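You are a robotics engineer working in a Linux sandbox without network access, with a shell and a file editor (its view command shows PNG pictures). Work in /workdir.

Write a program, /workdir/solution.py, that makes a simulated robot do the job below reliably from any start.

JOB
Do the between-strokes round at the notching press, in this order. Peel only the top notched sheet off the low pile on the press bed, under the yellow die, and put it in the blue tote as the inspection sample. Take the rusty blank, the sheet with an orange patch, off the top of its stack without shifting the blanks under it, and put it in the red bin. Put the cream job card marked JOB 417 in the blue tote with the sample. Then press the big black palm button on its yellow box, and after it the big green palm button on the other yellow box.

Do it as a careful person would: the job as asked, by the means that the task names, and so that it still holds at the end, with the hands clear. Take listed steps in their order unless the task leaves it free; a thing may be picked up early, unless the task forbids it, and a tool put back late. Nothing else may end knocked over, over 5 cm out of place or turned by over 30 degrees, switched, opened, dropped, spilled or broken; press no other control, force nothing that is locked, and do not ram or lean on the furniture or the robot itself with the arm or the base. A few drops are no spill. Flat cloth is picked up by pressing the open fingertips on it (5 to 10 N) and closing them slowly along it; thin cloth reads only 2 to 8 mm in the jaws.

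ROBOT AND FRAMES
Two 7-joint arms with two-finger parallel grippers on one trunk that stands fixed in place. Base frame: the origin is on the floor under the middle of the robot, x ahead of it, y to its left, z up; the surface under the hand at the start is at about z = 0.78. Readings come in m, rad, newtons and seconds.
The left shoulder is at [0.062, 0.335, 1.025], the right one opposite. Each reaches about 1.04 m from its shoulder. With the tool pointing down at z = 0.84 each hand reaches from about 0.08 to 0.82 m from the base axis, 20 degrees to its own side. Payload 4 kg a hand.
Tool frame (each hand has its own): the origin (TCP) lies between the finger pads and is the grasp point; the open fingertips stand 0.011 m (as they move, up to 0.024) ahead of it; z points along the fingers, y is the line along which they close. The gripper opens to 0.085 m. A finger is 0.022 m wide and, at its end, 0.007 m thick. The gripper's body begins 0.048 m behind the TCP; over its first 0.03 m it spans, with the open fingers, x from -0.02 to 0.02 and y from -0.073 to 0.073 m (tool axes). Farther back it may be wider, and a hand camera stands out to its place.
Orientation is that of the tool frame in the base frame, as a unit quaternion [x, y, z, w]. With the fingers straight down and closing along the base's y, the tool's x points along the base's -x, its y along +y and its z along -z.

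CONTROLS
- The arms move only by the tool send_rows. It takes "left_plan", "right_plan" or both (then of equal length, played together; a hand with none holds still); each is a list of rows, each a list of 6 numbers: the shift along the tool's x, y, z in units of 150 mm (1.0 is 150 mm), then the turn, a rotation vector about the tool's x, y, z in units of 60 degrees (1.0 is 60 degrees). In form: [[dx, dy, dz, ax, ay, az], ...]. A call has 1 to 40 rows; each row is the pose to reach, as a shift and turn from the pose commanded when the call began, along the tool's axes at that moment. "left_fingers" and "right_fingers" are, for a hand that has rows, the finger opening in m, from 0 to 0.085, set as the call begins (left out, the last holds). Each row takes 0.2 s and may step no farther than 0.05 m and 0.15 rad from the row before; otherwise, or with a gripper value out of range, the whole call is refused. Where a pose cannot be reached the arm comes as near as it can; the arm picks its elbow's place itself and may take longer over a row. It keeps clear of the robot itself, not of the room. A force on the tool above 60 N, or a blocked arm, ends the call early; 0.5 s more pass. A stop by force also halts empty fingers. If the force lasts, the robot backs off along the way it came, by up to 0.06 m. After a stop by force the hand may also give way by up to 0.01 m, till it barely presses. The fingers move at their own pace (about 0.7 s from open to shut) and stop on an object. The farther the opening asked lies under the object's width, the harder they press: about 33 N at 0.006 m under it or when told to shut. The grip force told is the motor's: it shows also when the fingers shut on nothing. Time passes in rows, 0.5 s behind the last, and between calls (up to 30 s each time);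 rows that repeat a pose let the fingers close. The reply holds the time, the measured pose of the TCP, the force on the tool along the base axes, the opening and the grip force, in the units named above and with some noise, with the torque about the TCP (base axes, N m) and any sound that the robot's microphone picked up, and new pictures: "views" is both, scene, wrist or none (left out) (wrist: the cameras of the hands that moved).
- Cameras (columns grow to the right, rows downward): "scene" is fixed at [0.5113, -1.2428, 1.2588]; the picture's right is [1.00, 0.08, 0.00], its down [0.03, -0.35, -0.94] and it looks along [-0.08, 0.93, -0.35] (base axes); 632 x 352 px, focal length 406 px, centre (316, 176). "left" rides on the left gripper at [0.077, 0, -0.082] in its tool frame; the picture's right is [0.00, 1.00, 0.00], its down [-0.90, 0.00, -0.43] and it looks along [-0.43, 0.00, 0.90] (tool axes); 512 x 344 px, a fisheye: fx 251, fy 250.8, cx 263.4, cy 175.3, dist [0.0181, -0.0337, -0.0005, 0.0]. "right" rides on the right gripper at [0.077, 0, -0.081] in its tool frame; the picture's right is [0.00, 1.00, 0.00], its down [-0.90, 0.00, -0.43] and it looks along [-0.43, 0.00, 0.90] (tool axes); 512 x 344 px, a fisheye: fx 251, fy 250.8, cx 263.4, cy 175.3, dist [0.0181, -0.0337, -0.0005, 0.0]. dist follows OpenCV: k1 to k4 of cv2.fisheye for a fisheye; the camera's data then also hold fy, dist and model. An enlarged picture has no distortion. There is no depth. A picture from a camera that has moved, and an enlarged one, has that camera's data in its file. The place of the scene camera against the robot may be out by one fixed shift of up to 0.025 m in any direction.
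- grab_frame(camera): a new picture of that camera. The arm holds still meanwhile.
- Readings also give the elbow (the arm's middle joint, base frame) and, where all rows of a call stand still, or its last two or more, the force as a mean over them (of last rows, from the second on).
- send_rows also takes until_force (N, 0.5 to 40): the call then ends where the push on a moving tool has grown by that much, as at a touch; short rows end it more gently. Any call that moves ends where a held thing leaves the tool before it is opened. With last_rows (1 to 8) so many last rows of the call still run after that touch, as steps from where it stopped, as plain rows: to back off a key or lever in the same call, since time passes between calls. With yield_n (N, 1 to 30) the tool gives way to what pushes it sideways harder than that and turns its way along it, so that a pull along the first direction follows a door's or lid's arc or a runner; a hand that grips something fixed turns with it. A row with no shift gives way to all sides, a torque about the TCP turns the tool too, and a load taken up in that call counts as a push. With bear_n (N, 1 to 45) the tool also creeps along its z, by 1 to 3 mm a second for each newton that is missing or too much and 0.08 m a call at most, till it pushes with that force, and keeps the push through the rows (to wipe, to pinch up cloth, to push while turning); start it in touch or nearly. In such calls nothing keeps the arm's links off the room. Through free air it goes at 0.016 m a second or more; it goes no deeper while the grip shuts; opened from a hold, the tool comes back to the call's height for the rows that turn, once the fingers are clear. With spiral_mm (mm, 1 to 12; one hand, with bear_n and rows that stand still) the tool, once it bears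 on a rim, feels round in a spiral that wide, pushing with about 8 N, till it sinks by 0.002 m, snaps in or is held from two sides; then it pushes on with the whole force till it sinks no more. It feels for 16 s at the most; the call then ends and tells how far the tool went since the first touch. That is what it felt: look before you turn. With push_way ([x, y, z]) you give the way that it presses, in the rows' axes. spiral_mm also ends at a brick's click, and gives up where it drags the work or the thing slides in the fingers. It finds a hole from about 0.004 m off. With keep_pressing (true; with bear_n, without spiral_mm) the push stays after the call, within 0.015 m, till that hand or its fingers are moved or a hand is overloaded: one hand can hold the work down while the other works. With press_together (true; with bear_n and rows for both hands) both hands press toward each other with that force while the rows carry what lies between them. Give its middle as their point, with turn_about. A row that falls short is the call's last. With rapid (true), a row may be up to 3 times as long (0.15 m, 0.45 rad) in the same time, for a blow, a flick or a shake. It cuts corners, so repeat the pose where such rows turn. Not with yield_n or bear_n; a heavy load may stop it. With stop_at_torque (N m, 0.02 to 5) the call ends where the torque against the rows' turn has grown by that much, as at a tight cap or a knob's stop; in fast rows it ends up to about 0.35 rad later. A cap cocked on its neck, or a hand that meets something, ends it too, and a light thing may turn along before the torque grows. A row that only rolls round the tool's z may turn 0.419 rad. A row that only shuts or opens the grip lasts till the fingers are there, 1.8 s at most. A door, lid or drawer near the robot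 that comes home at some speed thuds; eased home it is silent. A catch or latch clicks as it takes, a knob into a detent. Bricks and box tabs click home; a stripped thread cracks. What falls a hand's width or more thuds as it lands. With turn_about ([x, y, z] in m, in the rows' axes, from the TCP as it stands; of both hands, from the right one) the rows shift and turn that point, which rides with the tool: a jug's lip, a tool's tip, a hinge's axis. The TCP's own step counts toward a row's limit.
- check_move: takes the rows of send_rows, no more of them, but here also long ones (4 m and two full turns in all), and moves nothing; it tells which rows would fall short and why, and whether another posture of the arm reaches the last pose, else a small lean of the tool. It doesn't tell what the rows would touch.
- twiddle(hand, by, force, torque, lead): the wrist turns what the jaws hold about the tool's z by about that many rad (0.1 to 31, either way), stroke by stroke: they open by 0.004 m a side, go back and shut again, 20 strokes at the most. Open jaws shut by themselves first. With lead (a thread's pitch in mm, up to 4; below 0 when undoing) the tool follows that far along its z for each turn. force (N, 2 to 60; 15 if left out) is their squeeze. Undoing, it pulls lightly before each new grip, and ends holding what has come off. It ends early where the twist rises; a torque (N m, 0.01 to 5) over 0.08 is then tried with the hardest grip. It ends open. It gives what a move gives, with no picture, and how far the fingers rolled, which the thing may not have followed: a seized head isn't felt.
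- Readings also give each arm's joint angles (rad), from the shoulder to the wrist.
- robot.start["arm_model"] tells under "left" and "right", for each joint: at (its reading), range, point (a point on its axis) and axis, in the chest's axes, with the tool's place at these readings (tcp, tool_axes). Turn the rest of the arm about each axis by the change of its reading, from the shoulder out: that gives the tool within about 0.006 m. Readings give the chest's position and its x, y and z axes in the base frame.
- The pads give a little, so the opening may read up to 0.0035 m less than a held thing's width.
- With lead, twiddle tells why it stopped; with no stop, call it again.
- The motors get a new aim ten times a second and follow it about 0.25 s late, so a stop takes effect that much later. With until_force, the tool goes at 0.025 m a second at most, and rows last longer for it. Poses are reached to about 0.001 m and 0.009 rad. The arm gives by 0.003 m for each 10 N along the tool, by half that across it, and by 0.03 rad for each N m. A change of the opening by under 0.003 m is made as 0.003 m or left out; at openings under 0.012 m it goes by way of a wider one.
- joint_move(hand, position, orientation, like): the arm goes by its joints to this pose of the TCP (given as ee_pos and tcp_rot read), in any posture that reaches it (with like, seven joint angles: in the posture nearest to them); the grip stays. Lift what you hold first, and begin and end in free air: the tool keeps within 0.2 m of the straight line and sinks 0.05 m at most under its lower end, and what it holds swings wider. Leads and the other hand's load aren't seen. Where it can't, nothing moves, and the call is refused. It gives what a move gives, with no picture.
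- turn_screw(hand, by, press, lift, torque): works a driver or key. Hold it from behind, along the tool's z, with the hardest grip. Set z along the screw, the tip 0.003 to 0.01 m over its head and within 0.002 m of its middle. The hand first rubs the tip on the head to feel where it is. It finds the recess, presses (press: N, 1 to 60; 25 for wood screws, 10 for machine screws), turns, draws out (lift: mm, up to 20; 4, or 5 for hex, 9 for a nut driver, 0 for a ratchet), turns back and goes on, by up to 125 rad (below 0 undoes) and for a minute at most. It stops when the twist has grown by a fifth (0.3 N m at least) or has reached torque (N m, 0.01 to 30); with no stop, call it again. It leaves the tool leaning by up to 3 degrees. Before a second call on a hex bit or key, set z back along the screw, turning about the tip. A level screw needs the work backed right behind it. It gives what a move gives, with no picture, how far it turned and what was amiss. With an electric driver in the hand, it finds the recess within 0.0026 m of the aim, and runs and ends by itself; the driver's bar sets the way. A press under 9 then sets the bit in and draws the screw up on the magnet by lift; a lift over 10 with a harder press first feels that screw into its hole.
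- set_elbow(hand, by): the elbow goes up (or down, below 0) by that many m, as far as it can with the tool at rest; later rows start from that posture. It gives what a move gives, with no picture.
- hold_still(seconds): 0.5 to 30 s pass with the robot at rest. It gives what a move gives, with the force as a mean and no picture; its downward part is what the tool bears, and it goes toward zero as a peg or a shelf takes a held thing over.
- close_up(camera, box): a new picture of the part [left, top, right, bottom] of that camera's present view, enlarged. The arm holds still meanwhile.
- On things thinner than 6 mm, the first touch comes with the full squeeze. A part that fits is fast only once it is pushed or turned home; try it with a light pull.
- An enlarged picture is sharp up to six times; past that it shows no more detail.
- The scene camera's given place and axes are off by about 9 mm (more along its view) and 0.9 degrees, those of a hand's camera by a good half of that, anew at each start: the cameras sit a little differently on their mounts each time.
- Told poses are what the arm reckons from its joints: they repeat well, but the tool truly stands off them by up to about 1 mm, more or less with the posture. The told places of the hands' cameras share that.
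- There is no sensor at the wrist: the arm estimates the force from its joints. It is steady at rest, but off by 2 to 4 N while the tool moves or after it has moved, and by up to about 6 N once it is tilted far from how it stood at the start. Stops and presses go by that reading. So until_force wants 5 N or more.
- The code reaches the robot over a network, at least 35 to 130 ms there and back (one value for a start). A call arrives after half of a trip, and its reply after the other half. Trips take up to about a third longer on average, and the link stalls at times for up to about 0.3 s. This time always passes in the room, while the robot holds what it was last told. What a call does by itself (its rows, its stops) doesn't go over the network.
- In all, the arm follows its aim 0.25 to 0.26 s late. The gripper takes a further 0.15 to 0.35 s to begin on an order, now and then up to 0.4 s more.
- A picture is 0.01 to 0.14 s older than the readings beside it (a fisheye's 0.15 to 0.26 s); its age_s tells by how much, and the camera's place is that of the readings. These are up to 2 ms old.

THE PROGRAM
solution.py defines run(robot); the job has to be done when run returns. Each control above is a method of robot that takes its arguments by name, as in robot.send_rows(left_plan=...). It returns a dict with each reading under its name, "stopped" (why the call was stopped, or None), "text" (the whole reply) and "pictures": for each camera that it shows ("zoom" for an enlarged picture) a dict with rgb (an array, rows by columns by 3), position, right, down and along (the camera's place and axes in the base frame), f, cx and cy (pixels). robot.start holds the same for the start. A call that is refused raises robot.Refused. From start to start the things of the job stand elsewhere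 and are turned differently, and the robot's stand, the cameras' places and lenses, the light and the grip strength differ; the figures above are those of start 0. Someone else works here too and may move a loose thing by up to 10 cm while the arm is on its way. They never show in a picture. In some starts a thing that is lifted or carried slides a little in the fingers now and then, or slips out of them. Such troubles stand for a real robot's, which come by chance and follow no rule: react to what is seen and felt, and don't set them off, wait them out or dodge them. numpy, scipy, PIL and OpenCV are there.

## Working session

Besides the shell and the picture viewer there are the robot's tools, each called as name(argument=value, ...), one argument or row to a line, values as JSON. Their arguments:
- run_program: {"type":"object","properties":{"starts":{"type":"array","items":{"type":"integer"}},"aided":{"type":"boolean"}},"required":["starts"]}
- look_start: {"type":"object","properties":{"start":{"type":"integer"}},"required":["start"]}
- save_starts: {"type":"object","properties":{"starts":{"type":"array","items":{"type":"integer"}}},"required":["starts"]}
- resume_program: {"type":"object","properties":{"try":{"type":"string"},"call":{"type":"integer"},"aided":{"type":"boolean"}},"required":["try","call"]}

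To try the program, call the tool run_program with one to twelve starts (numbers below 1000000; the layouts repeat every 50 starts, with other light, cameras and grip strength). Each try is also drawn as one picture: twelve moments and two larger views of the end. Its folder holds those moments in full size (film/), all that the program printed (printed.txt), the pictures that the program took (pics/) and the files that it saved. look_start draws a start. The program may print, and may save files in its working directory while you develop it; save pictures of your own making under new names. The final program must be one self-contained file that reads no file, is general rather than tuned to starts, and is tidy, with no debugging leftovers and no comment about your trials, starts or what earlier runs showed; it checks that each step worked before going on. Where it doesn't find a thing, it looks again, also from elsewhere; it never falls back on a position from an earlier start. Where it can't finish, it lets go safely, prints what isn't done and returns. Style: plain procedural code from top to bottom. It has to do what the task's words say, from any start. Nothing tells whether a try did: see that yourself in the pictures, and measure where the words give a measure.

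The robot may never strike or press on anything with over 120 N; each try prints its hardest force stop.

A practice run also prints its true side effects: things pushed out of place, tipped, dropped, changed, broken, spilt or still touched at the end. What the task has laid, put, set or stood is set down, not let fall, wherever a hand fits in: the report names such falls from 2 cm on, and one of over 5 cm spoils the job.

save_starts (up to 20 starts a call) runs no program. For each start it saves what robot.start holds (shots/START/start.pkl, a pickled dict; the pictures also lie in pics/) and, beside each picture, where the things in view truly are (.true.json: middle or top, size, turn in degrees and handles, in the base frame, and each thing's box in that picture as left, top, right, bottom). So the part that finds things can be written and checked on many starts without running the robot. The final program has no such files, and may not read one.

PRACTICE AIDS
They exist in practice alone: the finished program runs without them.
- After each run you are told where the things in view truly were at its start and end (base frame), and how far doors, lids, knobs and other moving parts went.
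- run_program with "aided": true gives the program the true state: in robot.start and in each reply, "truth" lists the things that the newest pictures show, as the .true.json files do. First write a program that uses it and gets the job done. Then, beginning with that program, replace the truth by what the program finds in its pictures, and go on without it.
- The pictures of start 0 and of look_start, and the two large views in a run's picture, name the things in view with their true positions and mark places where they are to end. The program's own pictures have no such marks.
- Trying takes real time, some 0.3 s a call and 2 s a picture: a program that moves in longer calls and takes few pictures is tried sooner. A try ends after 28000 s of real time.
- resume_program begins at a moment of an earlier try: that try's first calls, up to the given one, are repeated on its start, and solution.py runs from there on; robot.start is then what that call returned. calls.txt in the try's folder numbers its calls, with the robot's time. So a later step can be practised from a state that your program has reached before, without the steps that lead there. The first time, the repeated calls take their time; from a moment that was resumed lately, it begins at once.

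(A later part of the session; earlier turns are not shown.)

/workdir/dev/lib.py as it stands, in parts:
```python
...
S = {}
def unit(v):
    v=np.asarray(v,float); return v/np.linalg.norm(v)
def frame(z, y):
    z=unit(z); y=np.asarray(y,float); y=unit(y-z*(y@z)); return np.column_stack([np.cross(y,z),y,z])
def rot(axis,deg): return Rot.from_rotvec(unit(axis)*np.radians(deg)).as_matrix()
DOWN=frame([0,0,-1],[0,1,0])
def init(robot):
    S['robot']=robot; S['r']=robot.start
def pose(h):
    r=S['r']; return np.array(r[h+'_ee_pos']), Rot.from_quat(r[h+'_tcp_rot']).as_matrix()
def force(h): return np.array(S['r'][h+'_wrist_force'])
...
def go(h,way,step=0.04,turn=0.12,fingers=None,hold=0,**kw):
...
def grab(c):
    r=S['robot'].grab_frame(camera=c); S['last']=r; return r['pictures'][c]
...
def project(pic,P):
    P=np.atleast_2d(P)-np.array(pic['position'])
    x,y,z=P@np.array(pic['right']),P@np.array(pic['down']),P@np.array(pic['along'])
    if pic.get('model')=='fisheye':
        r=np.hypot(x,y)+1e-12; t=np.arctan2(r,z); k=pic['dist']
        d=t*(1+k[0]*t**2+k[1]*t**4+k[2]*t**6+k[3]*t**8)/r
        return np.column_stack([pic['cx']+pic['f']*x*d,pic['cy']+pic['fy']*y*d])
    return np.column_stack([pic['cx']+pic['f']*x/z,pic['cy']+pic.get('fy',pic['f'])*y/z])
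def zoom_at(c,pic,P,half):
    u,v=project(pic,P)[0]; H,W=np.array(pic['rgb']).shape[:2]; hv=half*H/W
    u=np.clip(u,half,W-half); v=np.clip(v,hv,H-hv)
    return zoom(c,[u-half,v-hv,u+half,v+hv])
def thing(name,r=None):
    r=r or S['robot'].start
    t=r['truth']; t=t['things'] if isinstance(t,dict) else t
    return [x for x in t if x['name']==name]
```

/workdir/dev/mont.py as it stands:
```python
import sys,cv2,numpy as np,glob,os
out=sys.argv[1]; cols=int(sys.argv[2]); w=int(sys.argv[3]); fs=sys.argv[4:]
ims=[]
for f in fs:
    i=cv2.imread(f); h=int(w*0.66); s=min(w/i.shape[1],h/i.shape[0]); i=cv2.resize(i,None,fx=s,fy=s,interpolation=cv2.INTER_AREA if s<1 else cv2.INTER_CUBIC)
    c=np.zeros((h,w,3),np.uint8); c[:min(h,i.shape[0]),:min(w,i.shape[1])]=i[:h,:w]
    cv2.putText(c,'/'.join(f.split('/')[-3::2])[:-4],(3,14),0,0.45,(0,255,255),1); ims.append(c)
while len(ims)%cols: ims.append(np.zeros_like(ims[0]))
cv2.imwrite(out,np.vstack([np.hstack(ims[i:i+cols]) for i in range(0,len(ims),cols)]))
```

run_program(
  starts=[20],
  aided=true,
)

```text
start 20: the program ran to its end; ended at 17 s after 12 calls; force stops 0; side effects: none; picture: runs/005_start20/film.png
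truly, at the start (base frame, m): notched sheet middle [0.919, -0.053, 0.787], turned -77.0 degrees; dispatch tote middle [0.432, -0.331, 0.84], turned -60.0 degrees; rusty blank middle [0.802, 0.384, 0.88], turned -90.0 degrees; reject bin middle [0.375, 0.369, 0.842], turned 4.0 degrees; job card middle [0.4, 0.136, 0.811], turned -90.0 degrees; black palm button middle [0.635, 0.13, 0.849], slid to -0.0 (shut 0.0, open 0.006); green palm button middle [0.635, -0.25, 0.849], slid to -0.0 (shut 0.0, open 0.006); sanding block middle [0.4, 0.136, 0.795], turned -90.0 degrees
truly, at the end (base frame, m): notched sheet middle [0.919, -0.053, 0.787], turned -77.0 degrees; dispatch tote middle [0.432, -0.331, 0.84], turned -60.0 degrees; rusty blank middle [0.802, 0.384, 0.88], turned -90.0 degrees; reject bin middle [0.375, 0.369, 0.842], turned 4.0 degrees; job card middle [0.4, 0.136, 0.811], turned -90.0 degrees; black palm button middle [0.635, 0.13, 0.849], slid to -0.0 (shut 0.0, open 0.006); green palm button middle [0.635, -0.25, 0.849], slid to -0.0 (shut 0.0, open 0.006); counter reset button middle [0.615, 0.305, 0.852], slid to -0.0 (shut 0.0, open 0.005); mode selector middle [0.63, 0.4, 0.854], turned to 0.0 degrees (shut 0.0, open 60.0); stop button middle [0.62, 0.465, 0.852], slid to -0.0 (shut 0.0, open 0.005); start button middle [0.62, 0.515, 0.852], slid to -0.0 (shut 0.0, open 0.005); sanding block middle [0.4, 0.136, 0.795], turned -90.0 degrees; emergency stop knob middle [0.635, 0.58, 0.869], slid to 0.0 (shut 0.0, open 0.008); strapped blank bundle middle [0.803, 0.386, 0.859], turned -92.0 degrees; mains isolator middle [0.53, -0.73, 0.863], turned to 90.0 degrees (shut 0.0, open 90.0)
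truly, parts that move: black palm button slides from 0 (shut) to 6 (open) mm: -0 at the start, -0 to -0 on the way, -0 at the end; green palm button slides from 0 (shut) to 6 (open) mm: -0 at the start, -0 to -0 on the way, -0 at the end; mains isolator turns from 0 (shut) to 90 (open) degrees: 90 at the start, 90 to 90 on the way, 90 at the end; counter reset button slides from 0 (shut) to 5 (open) mm: -0 at the start, -0 to -0 on the way, -0 at the end; mode selector turns from 0 (shut) to 60 (open) degrees: 0 at the start, 0 to 0 on the way, 0 at the end; start button slides from 0 (shut) to 5 (open) mm: -0 at the start, -0 to -0 on the way, -0 at the end; emergency stop knob slides from 0 (shut) to 8 (open) mm: 0 at the start, 0 to 0 on the way, 0 at the end; stop button slides from 0 (shut) to 5 (open) mm: -0 at the start, -0 to -0 on the way, -0 at the end
go right t=2.8 [ 0.5091 -0.3305  1.0908] err 0.9mm F [-0.3  1.1 -0.8] w 0.0851 0.0 stop None
go right t=5.0 [ 0.4649 -0.3316  1.0386] err 1.5mm F [-2.2  3.4  1.6] w 0.0851 0.1 stop None
go left t=7.7 [ 0.4499 -0.1014  1.0001] err 1.4mm F [-0.6 -0.3  0.1] w 0.0 26.3 stop None
go left t=11.2 [ 0.4499 -0.0985  0.9993] err 1.7mm F [ 0.1 -0.3  0.6] w 0.0 25.8 stop None
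go left t=12.9 [ 0.4496 -0.1004  1.0009] err 1.1mm F [ 0.4 -0.5  1.3] w 0.0851 0.1 stop None
go left t=16.6 [0.4084 0.3687 1.043 ] err 1.1mm F [ 0.  -1.2 -1.5] w 0.0851 0.1 stop None
```

```bash
cd /workdir; cat > dev/grid.py <<'E'
import sys,json,cv2,numpy as np
sys.path.insert(0,'/workdir/dev')
from lib import *
def load(f):
    p=json.load(open(f[:-4]+'.json')); p['rgb']=cv2.imread(f)[:,:,::-1].copy(); return p
def ortho(pic,o,ex,ey,w,h,res):
    xs=(np.arange(int(w/res))+.5)*res-w/2; ys=(np.arange(int(h/res))+.5)*res-h/2
    X,Y=np.meshgrid(xs,ys); P=np.array(o)+X.reshape(-1,1)*np.array(ex)+Y.reshape(-1,1)*np.array(ey)
    uv=project(pic,P).astype(np.float32).reshape(X.shape+(2,))
    return cv2.remap(np.asarray(pic['rgb'],np.uint8),uv[...,0],uv[...,1],cv2.INTER_CUBIC)
def ticks(im,w,h,res,step=0.01):
    im=im.copy(); ov=im.copy()
    for k in range(-50,51):
        c=(255,255,0) if k%5==0 else (0,255,255)
        x=int(round((k*step+w/2)/res)); y=int(round((k*step+h/2)/res))
        cv2.line(ov,(x,0),(x,9999),c,1); cv2.line(ov,(0,y),(9999,y),c,1)
        if k%5==0:
            cv2.putText(im,str(k),(x+2,12),0,0.4,(255,255,0),1); cv2.putText(im,str(k),(2,y-2),0,0.4,(255,255,0),1)
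    return cv2.addWeighted(im,0.8,ov,0.2,0)
def save(f,im): cv2.imwrite(f,im[:,:,::-1])
E
ls runs/005_start20/pics/*.png; python3 - <<'E'
import sys,glob; sys.path.insert(0,'/workdir/dev')
from grid import *
fs=sorted(glob.glob('/workdir/runs/005_start20/pics/*.png'))[3:]
ps=[load(f) for f in fs]
def ax(y): y=np.radians(y); return np.array([np.cos(y),np.sin(y),0]),np.array([-np.sin(y),np.cos(y),0])
o=[]
ex,ey=ax(-60)
for z in [0.783,0.90]: o.append(ticks(ortho(ps[0],[0.432,-0.331,z],ex,-ey,0.34,0.24,0.0005),0.34,0.24,0.0005))
a=np.hstack(o);o=[]
ex,ey=ax(4)
for z in [0.783,0.905]: o.append(ticks(ortho(ps[4],[0.375,0.369,z],ey,ex,0.34,0.24,0.0005),0.34,0.24,0.0005))
save('/tmp/a.png',np.vstack([a,np.hstack(o)]))
E
python3 dev/mont.py /tmp/b.png 2 700 $(ls runs/005_start20/pics/*zoom.png)
```

```text
runs/005_start20/pics/000_left.png
runs/005_start20/pics/000_right.png
runs/005_start20/pics/000_scene.png
runs/005_start20/pics/003_right.png
runs/005_start20/pics/006_zoom.png
runs/005_start20/pics/009_zoom.png
runs/005_start20/pics/011_zoom.png
runs/005_start20/pics/014_left.png
runs/005_start20/pics/015_zoom.png
```

View /tmp/a.png

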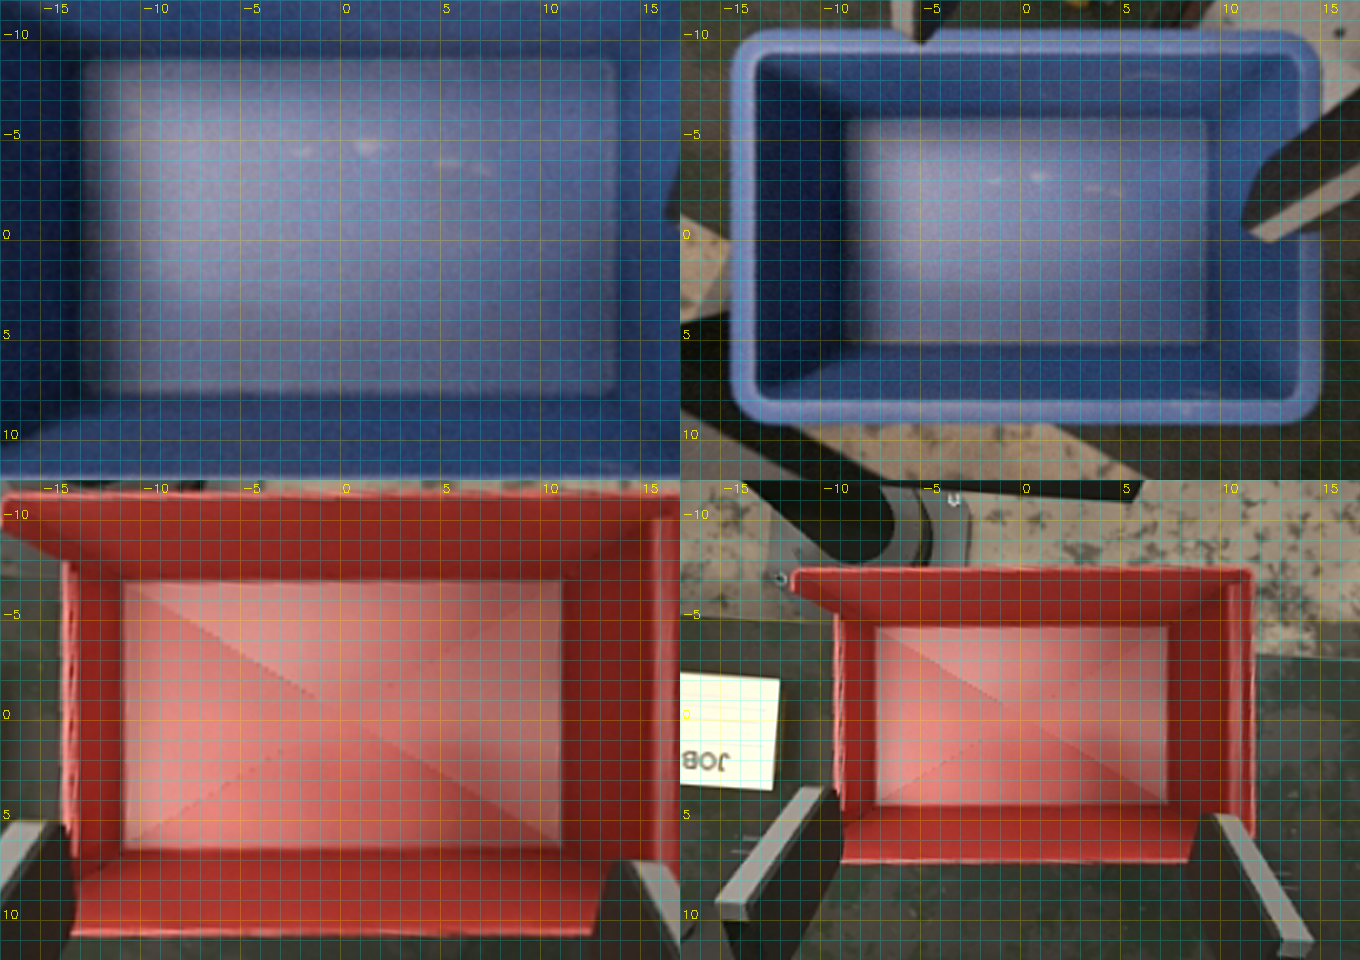

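View /tmp/b.png

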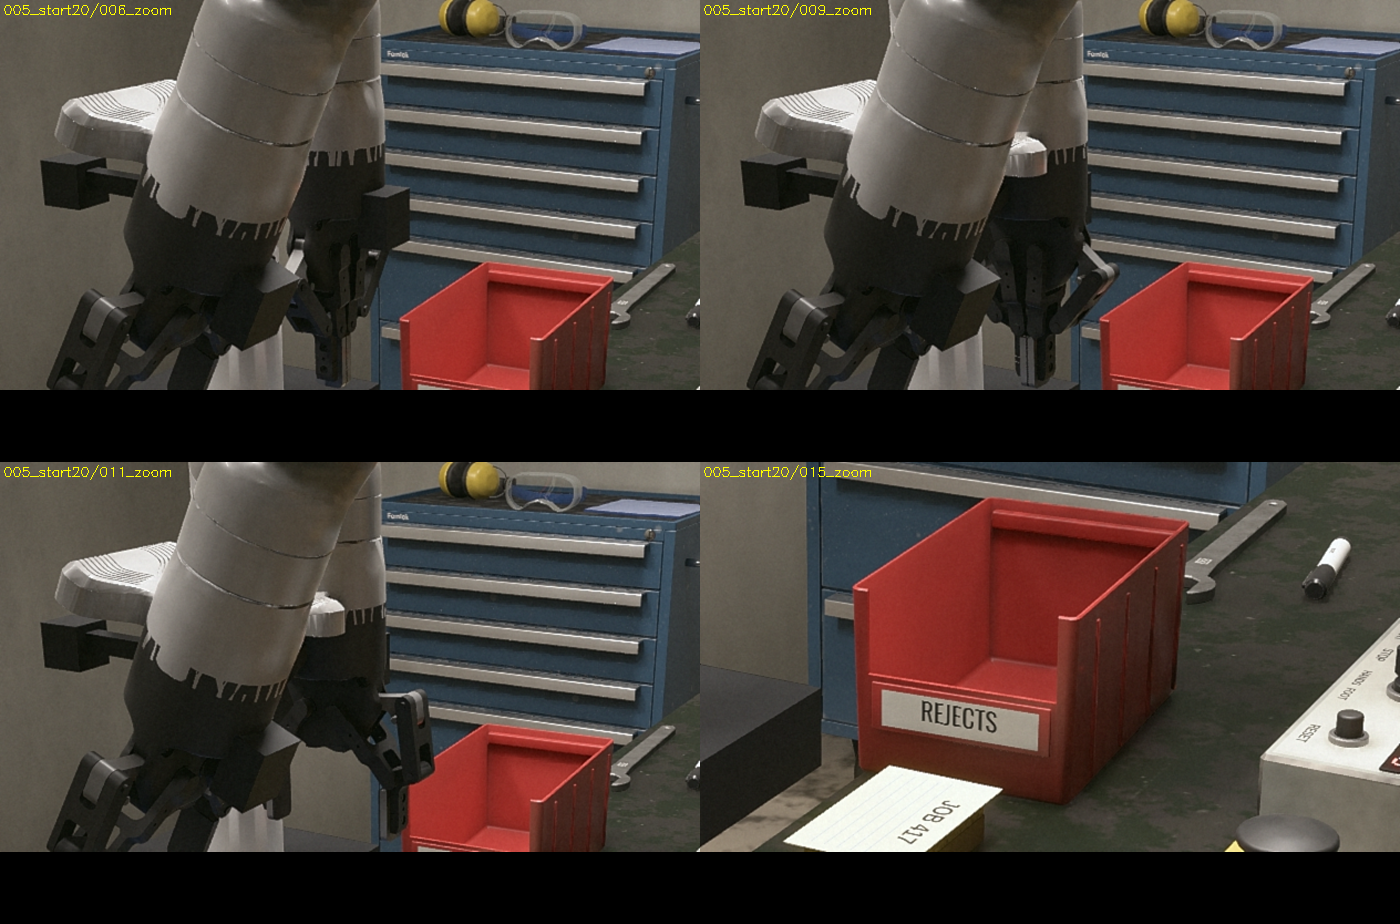

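```bash
cd /workdir; python3 - <<'E'
import sys,glob; sys.path.insert(0,'/workdir/dev')
from grid import *
a=load('/workdir/runs/004_start0/pics/007_zoom.png'); b=load('/workdir/runs/004_start0/pics/006_right.png')
c=np.array([0.869,-0.153,0.787])
y=np.radians(13); u=np.array([np.cos(y),np.sin(y),0]); v=np.array([-np.sin(y),np.cos(y),0])
i1=ticks(ortho(a,c,-v,-u,0.26,0.22,0.0004),0.26,0.22,0.0004)
i2=ticks(ortho(b,c,[0,-1,0],[-1,0,0],0.52,0.44,0.0008),0.52,0.44,0.0008)
save('/tmp/a.png',np.hstack([i1,i2]))
# triangulate die corners between two views
p=load('/workdir/runs/004_start0/pics/010_right.png'); s=load('/workdir/runs/004_start0/pics/000_scene.png')
def ray(pic,uv):
    x=(uv[0]-pic['cx'])/pic['f']; y=(uv[1]-pic['cy'])/pic.get('fy',pic['f'])
    if pic.get('model')=='fisheye':
        d=np.hypot(x,y); t=d; k=pic['dist']
        for _ in range(20): t=d/(1+k[0]*t**2+k[1]*t**4+k[2]*t**6)
        x,y,z=x/d*np.sin(t),y/d*np.sin(t),np.cos(t)
    else: z=1
    return np.array(pic['position']),unit(x*np.array(pic['right'])+y*np.array(pic['down'])+z*np.array(pic['along']))
def tri(*o):
    A=np.zeros((3,3));B=np.zeros(3)
    for pic,uv in o:
        c,d=ray(pic,uv); M=np.eye(3)-np.outer(d,d); A+=M;B+=M@c
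    return np.linalg.solve(A,B)
k=512/611.3
print('die lower plate bottom front -y',tri((p,((1404-1222.6)*k,(1050-806.4)*k)),(b,(196*k,(1143-806.4)*k)),(s,(1022/2,380/2))))
print('block front -y',tri((p,((1404-1222.6)*k,(958-806.4)*k)),(b,(187*k,(1058-806.4)*k)),(s,(992/2,446/2))))
print('upper plate -y',tri((p,((1430-1222.6)*k,(1132-806.4)*k)),(s,(1040/2,293/2))))
E
```

```text
die lower plate bottom front -y [ 0.916  -0.2813  0.8769]
block front -y [ 0.8935 -0.2901  0.7889]
upper plate -y [ 0.9272 -0.2635  0.9708]
```

View /tmp/a.png

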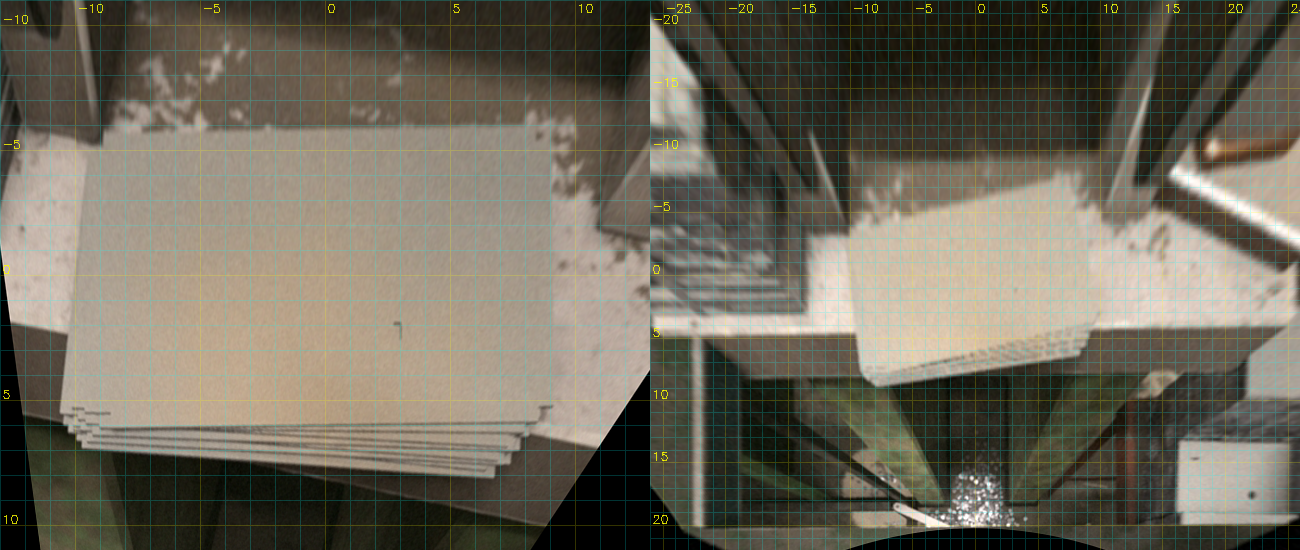

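```bash
cd /workdir; cat >> dev/lib.py <<'E'
Z=np.array([0,0,1.0])
def tip_ahead(w):
    y=0.037-(0.0852-w)/2
    return 0.011+np.sqrt(0.0575**2-y*y)-np.sqrt(0.0575**2-0.037**2)
def hdir(deg): return np.array([np.cos(np.radians(deg)),np.sin(np.radians(deg)),0])
def pitched(u,deg,roll):
    t=np.radians(deg); z=np.cos(t)*u-np.sin(t)*Z
    R=frame(z,np.cross(u,Z))      # camera on top
    return R@rot([0,0,1],roll)
def show(names,cam='scene',at=None,half=70):
    if at is not None: zoom_at(cam,S['robot'].start['pictures']['scene'],at,half)
    else: grab(cam)
    for n in names:
        for t in thing(n,S['last']): print('   TRUE',n,t['centre'],t.get('yaw'),'tilt',t.get('tilt'),t.get('foot_top_z'))
def joints(h): return np.array(S['r'][h+'_joint angles'])
E
cat > dev/e3.py <<'E'
def run(robot):
    init(robot); h='right'
    t=thing('notched sheet')[0]; c=np.array(t['centre']); u=hdir(t['yaw']+90); L=0.12
    R=pitched(u,45,0)
    w=0.085
    def at(tip,R): return tip-R@np.array([-0.011,0,tip_ahead(w)])
    p,R0=pose(h)
    go(h,[(p,rot([0,0,1],-90)@DOWN),(c-0.2*u+0.25*Z,R)]); print(joints(h))
    go(h,[(at(c-0.05*u+0.07*Z,R),R)]); print(joints(h)); grab(h)
    go(h,[(at(c+0.008*Z,R),R)],step=0.02,hold=2)
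    go(h,[(at(c-0.008*Z,R),R)],step=0.002,until_force=5); print('tip',pose(h)[0]+R@np.array([-0.011,0,tip_ahead(w)]))
    S['r']=robot.hold_still(seconds=0.5); print(force(h))
    p,_=pose(h)
    go(h,[(p-0.042*u,R)],step=0.004,bear_n=6,push_way=list(R.T@-Z)); print(S['r']['text'][:300])
    show(['notched sheet'],at=c)
    p,_=pose(h)
    go(h,[(p+0.02*Z,R),(p+0.05*Z-0.06*u,R)],step=0.02)
    show(['notched sheet'],cam=h)
    t=thing('notched sheet',S['last'])[0]; c=np.array(t['centre']); u=hdir(t['yaw']+90)
    th=30; w=0.032; d=0.025
    R=pitched(u,th,90); up=R[:,1]*np.sign(R[2,1]); 
    def tcp(edge,w): return edge+R[:,2]*(d-tip_ahead(w))+up*w/2
    e=c-u*L/2
    go(h,[(tcp(e,w)-0.05*u+0.04*Z,R)],fingers=w); print(joints(h))
    go(h,[(tcp(e,w)-0.045*u-0.002*Z,R)],step=0.02); grab(h)
    go(h,[(tcp(e,w)-0.002*Z,R)],step=0.01); grab(h)
    show(['notched sheet'],at=c)
    far=c+u*L/2
    def edge(phi): return far+L*(-np.cos(np.radians(phi))*u+np.sin(np.radians(phi))*Z)
    ph=th-np.degrees(w/2/L)
    go(h,[(tcp(edge(ph*k/8),w),R) for k in range(1,9)],step=0.01); grab(h)
    show(['notched sheet'],at=c)
    go(h,[(tcp(edge(th),0),R)],fingers=0,hold=4); grab(h)
    show(['notched sheet'],at=c)
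    p,_=pose(h)
    go(h,[(p+0.02*Z,R),(p+0.03*Z-0.08*u,R),(p+0.2*Z-0.12*u,R)],step=0.02); grab(h)
    show(['notched sheet'],at=c)
E
cat dev/lib.py dev/e3.py > solution.py
```

```text
(no output)
```

run_program(
  starts=[0],
  aided=true,
)

```text
start 0: the program ran to its end; ended at 34 s after 26 calls; force stops 0; side effects: notched tipped; notched on the floor; notched on the floor; notched was pushed out of place; notched was pushed out of place; notched was dropped, not set down; picture: runs/006_start0/film.png
truly, at the start (base frame, m): notched sheet middle [0.869, -0.153, 0.787], turned -77.0 degrees; dispatch tote middle [0.415, -0.668, 0.84], turned 27.0 degrees; rusty blank middle [0.752, 0.284, 0.88], turned -90.0 degrees; reject bin middle [0.361, -0.059, 0.842], turned 71.0 degrees; job card middle [0.35, -0.267, 0.811], turned -90.0 degrees; black palm button middle [0.585, 0.03, 0.849], slid to -0.0 (shut 0.0, open 0.006); green palm button middle [0.585, -0.35, 0.849], slid to -0.0 (shut 0.0, open 0.006); counter reset button middle [0.565, 0.205, 0.852], slid to -0.0 (shut 0.0, open 0.005); mode selector middle [0.58, 0.3, 0.854], turned to 0.0 degrees (shut 0.0, open 60.0); sanding block middle [0.35, -0.267, 0.795], turned -90.0 degrees; stop button middle [0.57, 0.365, 0.852], slid to -0.0 (shut 0.0, open 0.005); steel blank middle [0.752, 0.284, 0.879], turned -91.0 degrees; steel blank middle [0.752, 0.284, 0.878], turned -91.0 degrees; steel blank middle [0.751, 0.285, 0.875], turned -92.0 degrees; steel blank middle [0.752, 0.285, 0.876], turned -91.0 degrees; start button middle [0.57, 0.415, 0.852], slid to -0.0 (shut 0.0, open 0.005)
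truly, at the end (base frame, m): notched sheet middle [0.881, -0.154, 0.785], turned -73.0 degrees; dispatch tote middle [0.415, -0.668, 0.84], turned 27.0 degrees; rusty blank middle [0.752, 0.284, 0.88], turned -90.0 degrees; reject bin middle [0.361, -0.059, 0.842], turned 71.0 degrees; job card middle [0.35, -0.267, 0.811], turned -90.0 degrees; black palm button middle [0.585, 0.03, 0.849], slid to -0.0 (shut 0.0, open 0.006); green palm button middle [0.585, -0.35, 0.849], slid to -0.0 (shut 0.0, open 0.006); notched sheet middle [0.852, -0.151, 0.78], turned -76.0 degrees; notched sheet middle [0.874, -0.146, 0.782], turned -76.0 degrees; notched sheet middle [0.874, -0.146, 0.781], turned -76.0 degrees; notched sheet middle [0.876, -0.148, 0.783], turned -75.0 degrees; notched sheet middle [0.877, -0.146, 0.783], turned -74.0 degrees; notched sheet middle [0.879, -0.15, 0.784], turned -74.0 degrees; shank nut middle [0.989, -0.199, 1.039], turned to 0.0 degrees (shut 0.0, open 360.0); counter reset button middle [0.565, 0.205, 0.852], slid to -0.0 (shut 0.0, open 0.005); steel blank middle [1.017, -0.156, 0.915], turned -90.0 degrees
truly, parts that move: black palm button slides from 0 (shut) to 6 (open) mm: -0 at the start, -0 to -0 on the way, -0 at the end; green palm button slides from 0 (shut) to 6 (open) mm: -0 at the start, -0 to -0 on the way, -0 at the end; counter reset button slides from 0 (shut) to 5 (open) mm: -0 at the start, -0 to -0 on the way, -0 at the end; mode selector turns from 0 (shut) to 60 (open) degrees: 0 at the start, 0 to 0 on the way, 0 at the end; stop button slides from 0 (shut) to 5 (open) mm: -0 at the start, -0 to -0 on the way, -0 at the end; start button slides from 0 (shut) to 5 (open) mm: -0 at the start, -0 to -0 on the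 way, -0 at the end; shank nut turns from 0 (shut) to 360 (open) degrees: 0 at the start, 0 to 0 on the way, 0 at the end; stripper plate slides from 0 (shut) to 14 (open) mm: -0 at the start, -0 to -0 on the way, -0 at the end
0.782]
   TRUE notched sheet [0.859, -0.148, 0.783] -81.0 tilt 0 [0.782, 0.783]
   TRUE notched sheet [0.862, -0.149, 0.784] -80.0 tilt 0 [0.784, 0.785]
   TRUE notched sheet [0.864, -0.147, 0.785] -81.0 tilt 0 [0.785, 0.785]
   TRUE notched sheet [0.866, -0.151, 0.786] -79.0 tilt 0 [0.785, 0.786]
go right t=27.7 [ 0.7988 -0.1708  0.8445] err 1.6mm F [-4.  -1.3 -6.6] w 0.0332 2.3 stop None
   TRUE notched sheet [0.873, -0.155, 0.804] -75.0 tilt 19 [0.78, 0.828]
   TRUE notched sheet [0.864, -0.146, 0.801] -82.0 tilt 19 [0.781, 0.821]
   TRUE notched sheet [0.866, -0.147, 0.802] -80.0 tilt 19 [0.781, 0.823]
   TRUE notched sheet [0.869, -0.148, 0.802] -79.0 tilt 19 [0.781, 0.824]
   TRUE notched sheet [0.868, -0.145, 0.802] -81.0 tilt 19 [0.781, 0.822]
   TRUE notched sheet [0.867, -0.143, 0.8] -83.0 tilt 19 [0.78, 0.821]
   TRUE notched sheet [0.871, -0.146, 0.802] -80.0 tilt 19 [0.781, 0.823]
   TRUE notched sheet [0.875, -0.149, 0.802] -78.0 tilt 19 [0.78, 0.824]
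   TRUE notched sheet [0.861, -0.145, 0.78] -82.0 tilt 0 [0.78, 0.781]
go right t=30.3 [ 0.7985 -0.1694  0.8476] err 1.5mm F [-2.3 -0.2 -0.9] w 0.0012 25.8 stop None
   TRUE notched sheet [0.881, -0.151, 0.81] -77.0 tilt 27 [0.78, 0.84]
   TRUE notched sheet [0.868, -0.143, 0.809] -81.0 tilt 27 [0.781, 0.838]
   TRUE notched sheet [0.871, -0.145, 0.81] -79.0 tilt 27 [0.782, 0.838]
   TRUE notched sheet [0.871, -0.141, 0.809] -81.0 tilt 27 [0.78, 0.838]
   TRUE notched sheet [0.876, -0.146, 0.809] -77.0 tilt 27 [0.78, 0.839]
   TRUE notched sheet [0.875, -0.143, 0.809] -79.0 tilt 27 [0.781, 0.837]
   TRUE notched sheet [0.877, -0.144, 0.809] -78.0 tilt 27 [0.78, 0.838]
   TRUE notched sheet [0.88, -0.148, 0.81] -77.0 tilt 27 [0.78, 0.839]
   TRUE notched sheet [0.861, -0.145, 0.78] -82.0 tilt 0 [0.78, 0.781]
go right t=33.8 [ 0.698  -0.1933  0.9743] err 75.2mm F [-1.4 -0.7 -1.3] w 0.0 23.9 stop stopped in row 13 (right hand): the held thing left the tool; the commanded pose is now the measured one
   TRUE notched sheet [0.881, -0.154, 0.785] -73.0 tilt 0 [0.785, 0.785]
   TRUE notched sheet [0.852, -0.151, 0.78] -76.0 tilt 0 [0.78, 0.781]
   TRUE notched sheet [0.874, -0.146, 0.782] -76.0 tilt 0 [0.781, 0.782]
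   TRUE notched sheet [0.874, -0.146, 0.781] -76.0 tilt 0 [0.781, 0.782]
   TRUE notched sheet [0.876, -0.148, 0.783] -75.0 tilt 0 [0.782, 0.783]
   TRUE notched sheet [0.877, -0.146, 0.783] -74.0 tilt 0 [0.783, 0.784]
   TRUE notched sheet [0.879, -0.15, 0.784] -74.0 tilt 0 [0.784, 0.785]
```

```bash
cd /workdir; grep -v '^[lr].*:' runs/006_start0/printed.txt | head -60; python3 dev/mont.py /tmp/a.png 4 480 $(ls runs/006_start0/pics/*.png | tail -n +4)
```

```text
go right t=6.9 [ 0.6742 -0.1979  1.0368] err 0.2mm F [-0.9  0.  -0.5] w 0.0852 0.1 stop None
[ 0.963  0.515  1.119  1.81  -1.271  0.571  1.093]
go right t=8.8 [ 0.8206 -0.1637  0.8734] err 1.0mm F [ 0.1  2.7 -0.6] w 0.0852 0.0 stop None
[ 0.641  0.998  0.834  1.435 -1.662  0.539  1.227]
go right t=10.7 [ 0.8681 -0.1532  0.8101] err 1.0mm F [-1.   0.1 -2.6] w 0.0852 0.1 stop None
go right t=12.6 [ 0.869  -0.1529  0.8024] err 7.8mm F [-0.9 -2.2  1.3] w 0.0852 0.0 stop stopped in row 6 (right hand): the force on the tool changed by as much as was asked; the commanded pose now lies on the row's line, as far along as the tool got
tip [ 0.8691 -0.1529  0.7868]
[-1.  -2.3  1.1]
go right t=16.5 [ 0.8301 -0.1625  0.8018] err 2.1mm F [-0.1 -0.4  4.8] w 0.0852 0.2 stop None
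clock: 16.5
   TRUE notched sheet [0.841, -0.16, 0.786] -76.0 tilt 0 [0.786, 0.787]
   TRUE notched sheet [0.857, -0.147, 0.781] -82.0 tilt 0 [0.781, 0.782]
   TRUE notched sheet [0.859, -0.148, 0.783] -81.0 tilt 0 [0.782, 0.783]
   TRUE notched sheet [0.862, -0.149, 0.784] -80.0 tilt 0 [0.783, 0.785]
   TRUE notched sheet [0.861, -0.146, 0.783] -82.0 tilt 0 [0.783, 0.784]
   TRUE notched sheet [0.864, -0.147, 0.785] -81.0 tilt 0 [0.784, 0.785]
   TRUE notched sheet [0.861, -0.144, 0.782] -84.0 tilt 0 [0.781, 0.782]
   TRUE notched sheet [0.866, -0.15, 0.786] -79.0 tilt 0 [0.785, 0.786]
go right t=18.5 [ 0.7698 -0.176   0.8469] err 5.2mm F [-2.7 -0.3  0.1] w 0.0852 0.0 stop None
   TRUE notched sheet [0.84, -0.16, 0.787] -76.0 tilt 0 [0.786, 0.787]
   TRUE notched sheet [0.857, -0.147, 0.781] -82.0 tilt 0 [0.781, 0.782]
   TRUE notched sheet [0.859, -0.148, 0.783] -81.0 tilt 0 [0.782, 0.783]
   TRUE notched sheet [0.862, -0.149, 0.784] -80.0 tilt 0 [0.784, 0.785]
   TRUE notched sheet [0.861, -0.146, 0.783] -82.0 tilt 0 [0.783, 0.784]
   TRUE notched sheet [0.86, -0.144, 0.782] -84.0 tilt 0 [0.781, 0.782]
   TRUE notched sheet [0.864, -0.147, 0.785] -81.0 tilt 0 [0.785, 0.785]
   TRUE notched sheet [0.866, -0.151, 0.786] -79.0 tilt 0 [0.785, 0.786]
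go right t=22.1 [ 0.7421 -0.185   0.8403] err 0.7mm F [-0.5 -1.5 -1.4] w 0.0325 0.0 stop None
[ 0.538  0.944  0.525  1.932 -2.805  0.791  0.976]
go right t=23.3 [ 0.7485 -0.1824  0.8031] err 5.2mm F [-3.3  0.4  8.2] w 0.0325 0.6 stop None
go right t=25.0 [ 0.7902 -0.1727  0.7932] err 5.0mm F [-0.1  1.   0. ] w 0.0325 0.1 stop None
   TRUE notched sheet [0.84, -0.16, 0.787] -76.0 tilt 0 [0.786, 0.787]
   TRUE notched sheet [0.857, -0.147, 0.781] -82.0 tilt 0 [0.781, 0.782]
   TRUE notched sheet [0.859, -0.148, 0.783] -81.0 tilt 0 [0.782, 0.783]
   TRUE notched sheet [0.862, -0.149, 0.784] -80.0 tilt 0 [0.784, 0.785]
   TRUE notched sheet [0.864, -0.147, 0.785] -81.0 tilt 0 [0.785, 0.785]
   TRUE notched sheet [0.866, -0.151, 0.786] -79.0 tilt 0 [0.785, 0.786]
go right t=27.7 [ 0.7988 -0.1708  0.8445] err 1.6mm F [-4.  -1.3 -6.6] w 0.0332 2.3 stop None
   TRUE notched sheet [0.873, -0.155, 0.804] -75.0 tilt 19 [0.78, 0.828]
   TRUE notched sheet [0.864, -0.146, 0.801] -82.0 tilt 19 [0.781, 0.821]
   TRUE notched sheet [0.866, -0.147, 0.802] -80.0 tilt 19 [0.781, 0.823]
   TRUE notched sheet [0.869, -0.148, 0.802] -79.0 tilt 19 [0.781, 0.824]
   TRUE notched sheet [0.868, -0.145, 0.802] -81.0 tilt 19 [0.781, 0.822]
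   TRUE notched sheet [0.867, -0.143, 0.8] -83.0 tilt 19 [0.78, 0.821]
   TRUE notched sheet [0.871, -0.146, 0.802] -80.0 tilt 19 [0.781, 0.823]
   TRUE notched sheet [0.875, -0.149, 0.802] -78.0 tilt 19 [0.78, 0.824]
   TRUE notched sheet [0.861, -0.145, 0.78] -82.0 tilt 0 [0.78, 0.781]
go right t=30.3 [ 0.7985 -0.1694  0.8476] err 1.5mm F [-2.3 -0.2 -0.9] w 0.0012 25.8 stop None
   TRUE notched sheet [0.881, -0.151, 0.81] -77.0 tilt 27 [0.78, 0.84]
   TRUE notched sheet [0.868, -0.143, 0.809] -81.0 tilt 27 [0.781, 0.838]
   TRUE notched sheet [0.871, -0.145, 0.81] -79.0 tilt 27 [0.782, 0.838]
   TRUE notched sheet [0.871, -0.141, 0.809] -81.0 tilt 27 [0.78, 0.838]
   TRUE notched sheet [0.876, -0.146, 0.809] -77.0 tilt 27 [0.78, 0.839]
   TRUE notched sheet [0.875, -0.143, 0.809] -79.0 tilt 27 [0.781, 0.837]
   TRUE notched sheet [0.877, -0.144, 0.809] -78.0 tilt 27 [0.78, 0.838]
   TRUE notched sheet [0.88, -0.148, 0.81] -77.0 tilt 27 [0.78, 0.839]
   TRUE notched sheet [0.861, -0.145, 0.78] -82.0 tilt 0 [0.78, 0.781]
go right t=33.8 [ 0.698  -0.1933  0.9743] err 75.2mm F [-1.4 -0.7 -1.3] w 0.0 23.9 stop stopped in row 13 (right hand): the held thing left the tool; the commanded pose is now the measured one
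   TRUE notched sheet [0.881, -0.154, 0.785] -73.0 tilt 0 [0.785, 0.785]
   TRUE notched sheet [0.852, -0.151, 0.78] -76.0 tilt 0 [0.78, 0.781]
```

View /tmp/a.png

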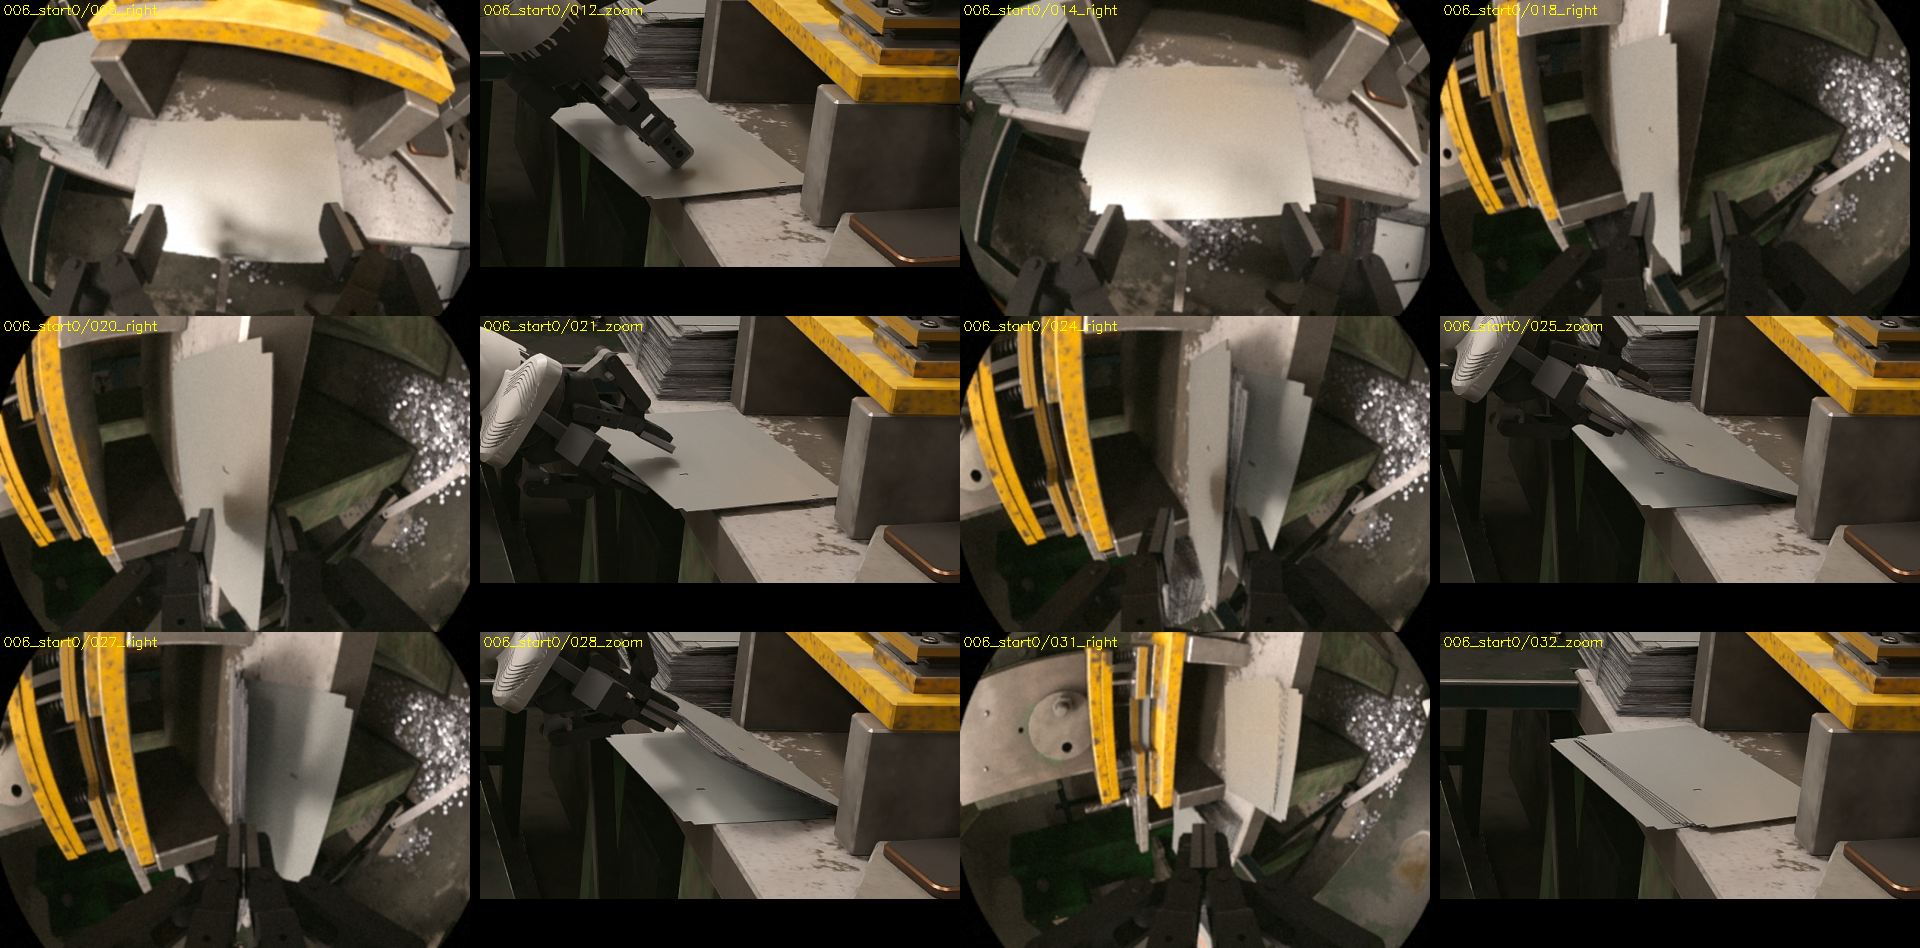

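```bash
cd /workdir; python3 - <<'E'
import sys,glob; sys.path.insert(0,'/workdir/dev')
from grid import *
o=[]
for f,c in [('/workdir/shots/11/pics/000_left.png',[0.535,-0.02,0.78]),('/workdir/shots/41/pics/000_right.png',[0.535,0.08,0.78])]:
    a=load(f)
    o.append(ticks(ortho(a,c,[0,-1,0],[-1,0,0],1.3,0.8,0.0014),1.3,0.8,0.0014,0.02))
save('/tmp/a.png',np.hstack(o))
E
```

```text
(no output)
```

View /tmp/a.png

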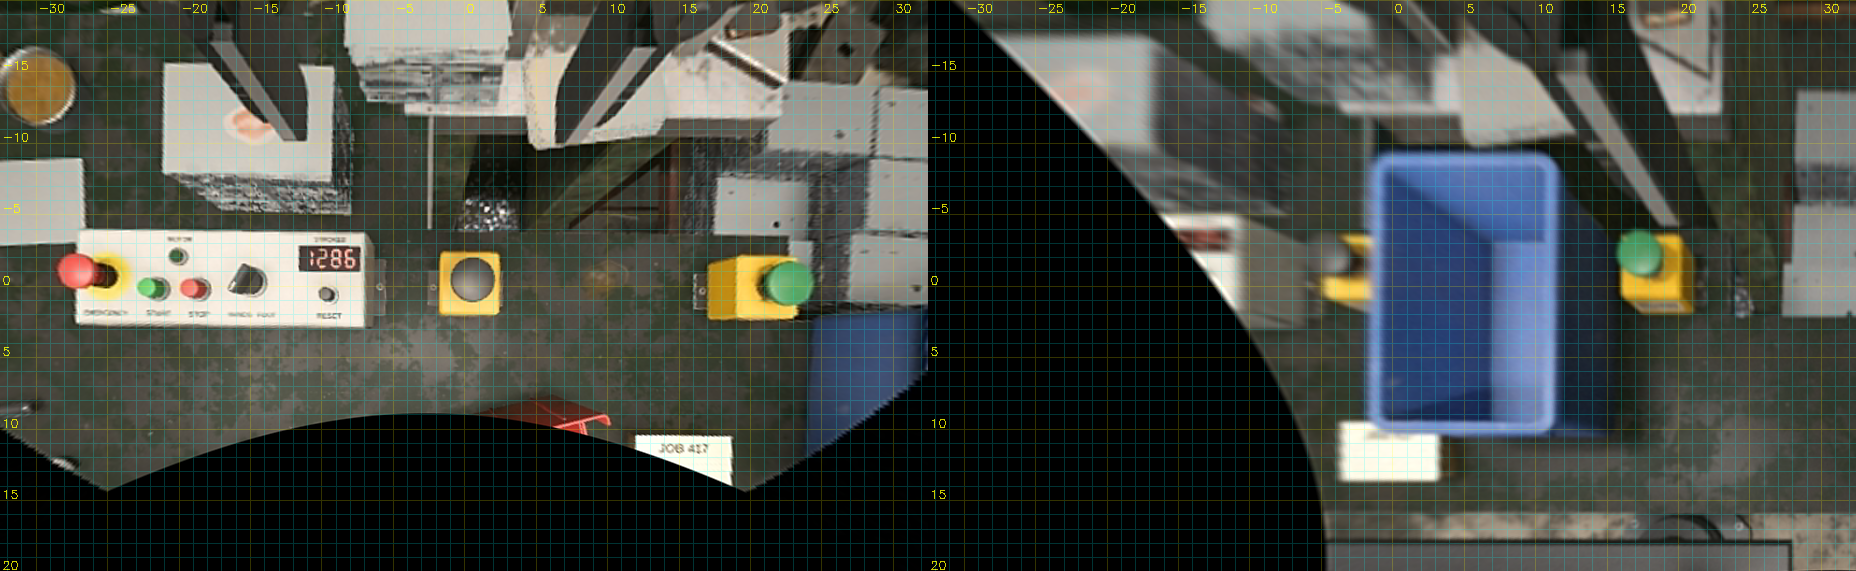

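```bash
cd /workdir; cat >> dev/lib.py <<'E'
import builtins
_LOG=open('log.txt','w')
def print(*a,**k):
    k.pop('flush',None); builtins.print(*a,file=_LOG,flush=True,**k)
def pile(name,cam,r=None):
    if r is None: grab(cam); r=S['last']
    ts=sorted([t for n in name for t in thing(n,r)],key=lambda t:-(t['centre'][2]+sum(t['foot_top_z'])))
    print('   PILE',' | '.join('%.3f %.3f %.3f %d'%(*t['centre'],t['yaw']) for t in ts))
    return ts
E
cat > dev/e4.py <<'E'
def run(robot):
    init(robot)
    key={0.4546:(5,50),0.3564:(8,50),0.3610:(12,50),0.3560:(8,65)}
    N,th=key[min(key,key=lambda k:abs(k-robot.start['left_ee_pos'][0]))]; print('N',N,th,robot.start['left_ee_pos'])
    for h,name,names in [('right','notched sheet',['notched sheet']),('left','rusty blank',['rusty blank','steel blank'])]:
        t=thing(name)[0]; c=np.array(t['centre']); u=hdir(t['yaw']+90); L=0.12
        R=pitched(u,th,0); w=0.085
        def at(tip,R): return tip-R@np.array([-0.011,0,tip_ahead(w)])
        p,R0=pose(h)
        Rl=pitched(u,25,0)
        go(h,[(p,rot([0,0,1],-90)@DOWN),(c-0.2*u+0.25*Z,R)]); print(joints(h))
        go(h,[(at(c-0.1*u+0.05*Z,R),R)]); pic=grab(h); zoom_at(h,pic,c-0.06*u,100); pile(names,h,S['last'])
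        go(h,[(at(c+0.008*Z,R),R)],step=0.02,hold=2)
        go(h,[(at(c-0.008*Z,R),R)],step=0.002,until_force=5); print('tip',pose(h)[0]+R@np.array([-0.011,0,tip_ahead(w)]))
        p,_=pose(h)
        go(h,[(p,R)],hold=5,bear_n=N,push_way=list(R.T@-Z))
        p,_=pose(h)
        go(h,[(p-0.045*u,R)],step=0.004,bear_n=N,hold=2,push_way=list(R.T@-Z))
        pile(names,h)
        p,_=pose(h)
        go(h,[(p+0.02*Z,R),(p+0.05*Z-0.02*u,R)],step=0.02)
        go(h,[(at(c-0.1*u+0.05*Z,R),R)]); pic=grab(h); zoom_at(h,pic,c-0.06*u,100); pile(names,h,S['last'])
        go(h,[(c-0.1*u+0.1*Z,pitched(u,75,0))]); pile(names,h)
        go(h,[(c-0.3*u+0.25*Z,R)])
E
cat dev/lib.py dev/e4.py > solution.py; python3 -c "
import pickle
for s in range(4): print(pickle.load(open(f'shots/{s}/start.pkl','rb'))['left_ee_pos'])"
```

```text
[0.4546, 0.0719, 1.0966]
[0.3555, 0.1247, 1.1877]
[0.361, 0.105, 1.1997]
[0.3565, 0.1212, 1.165]
```

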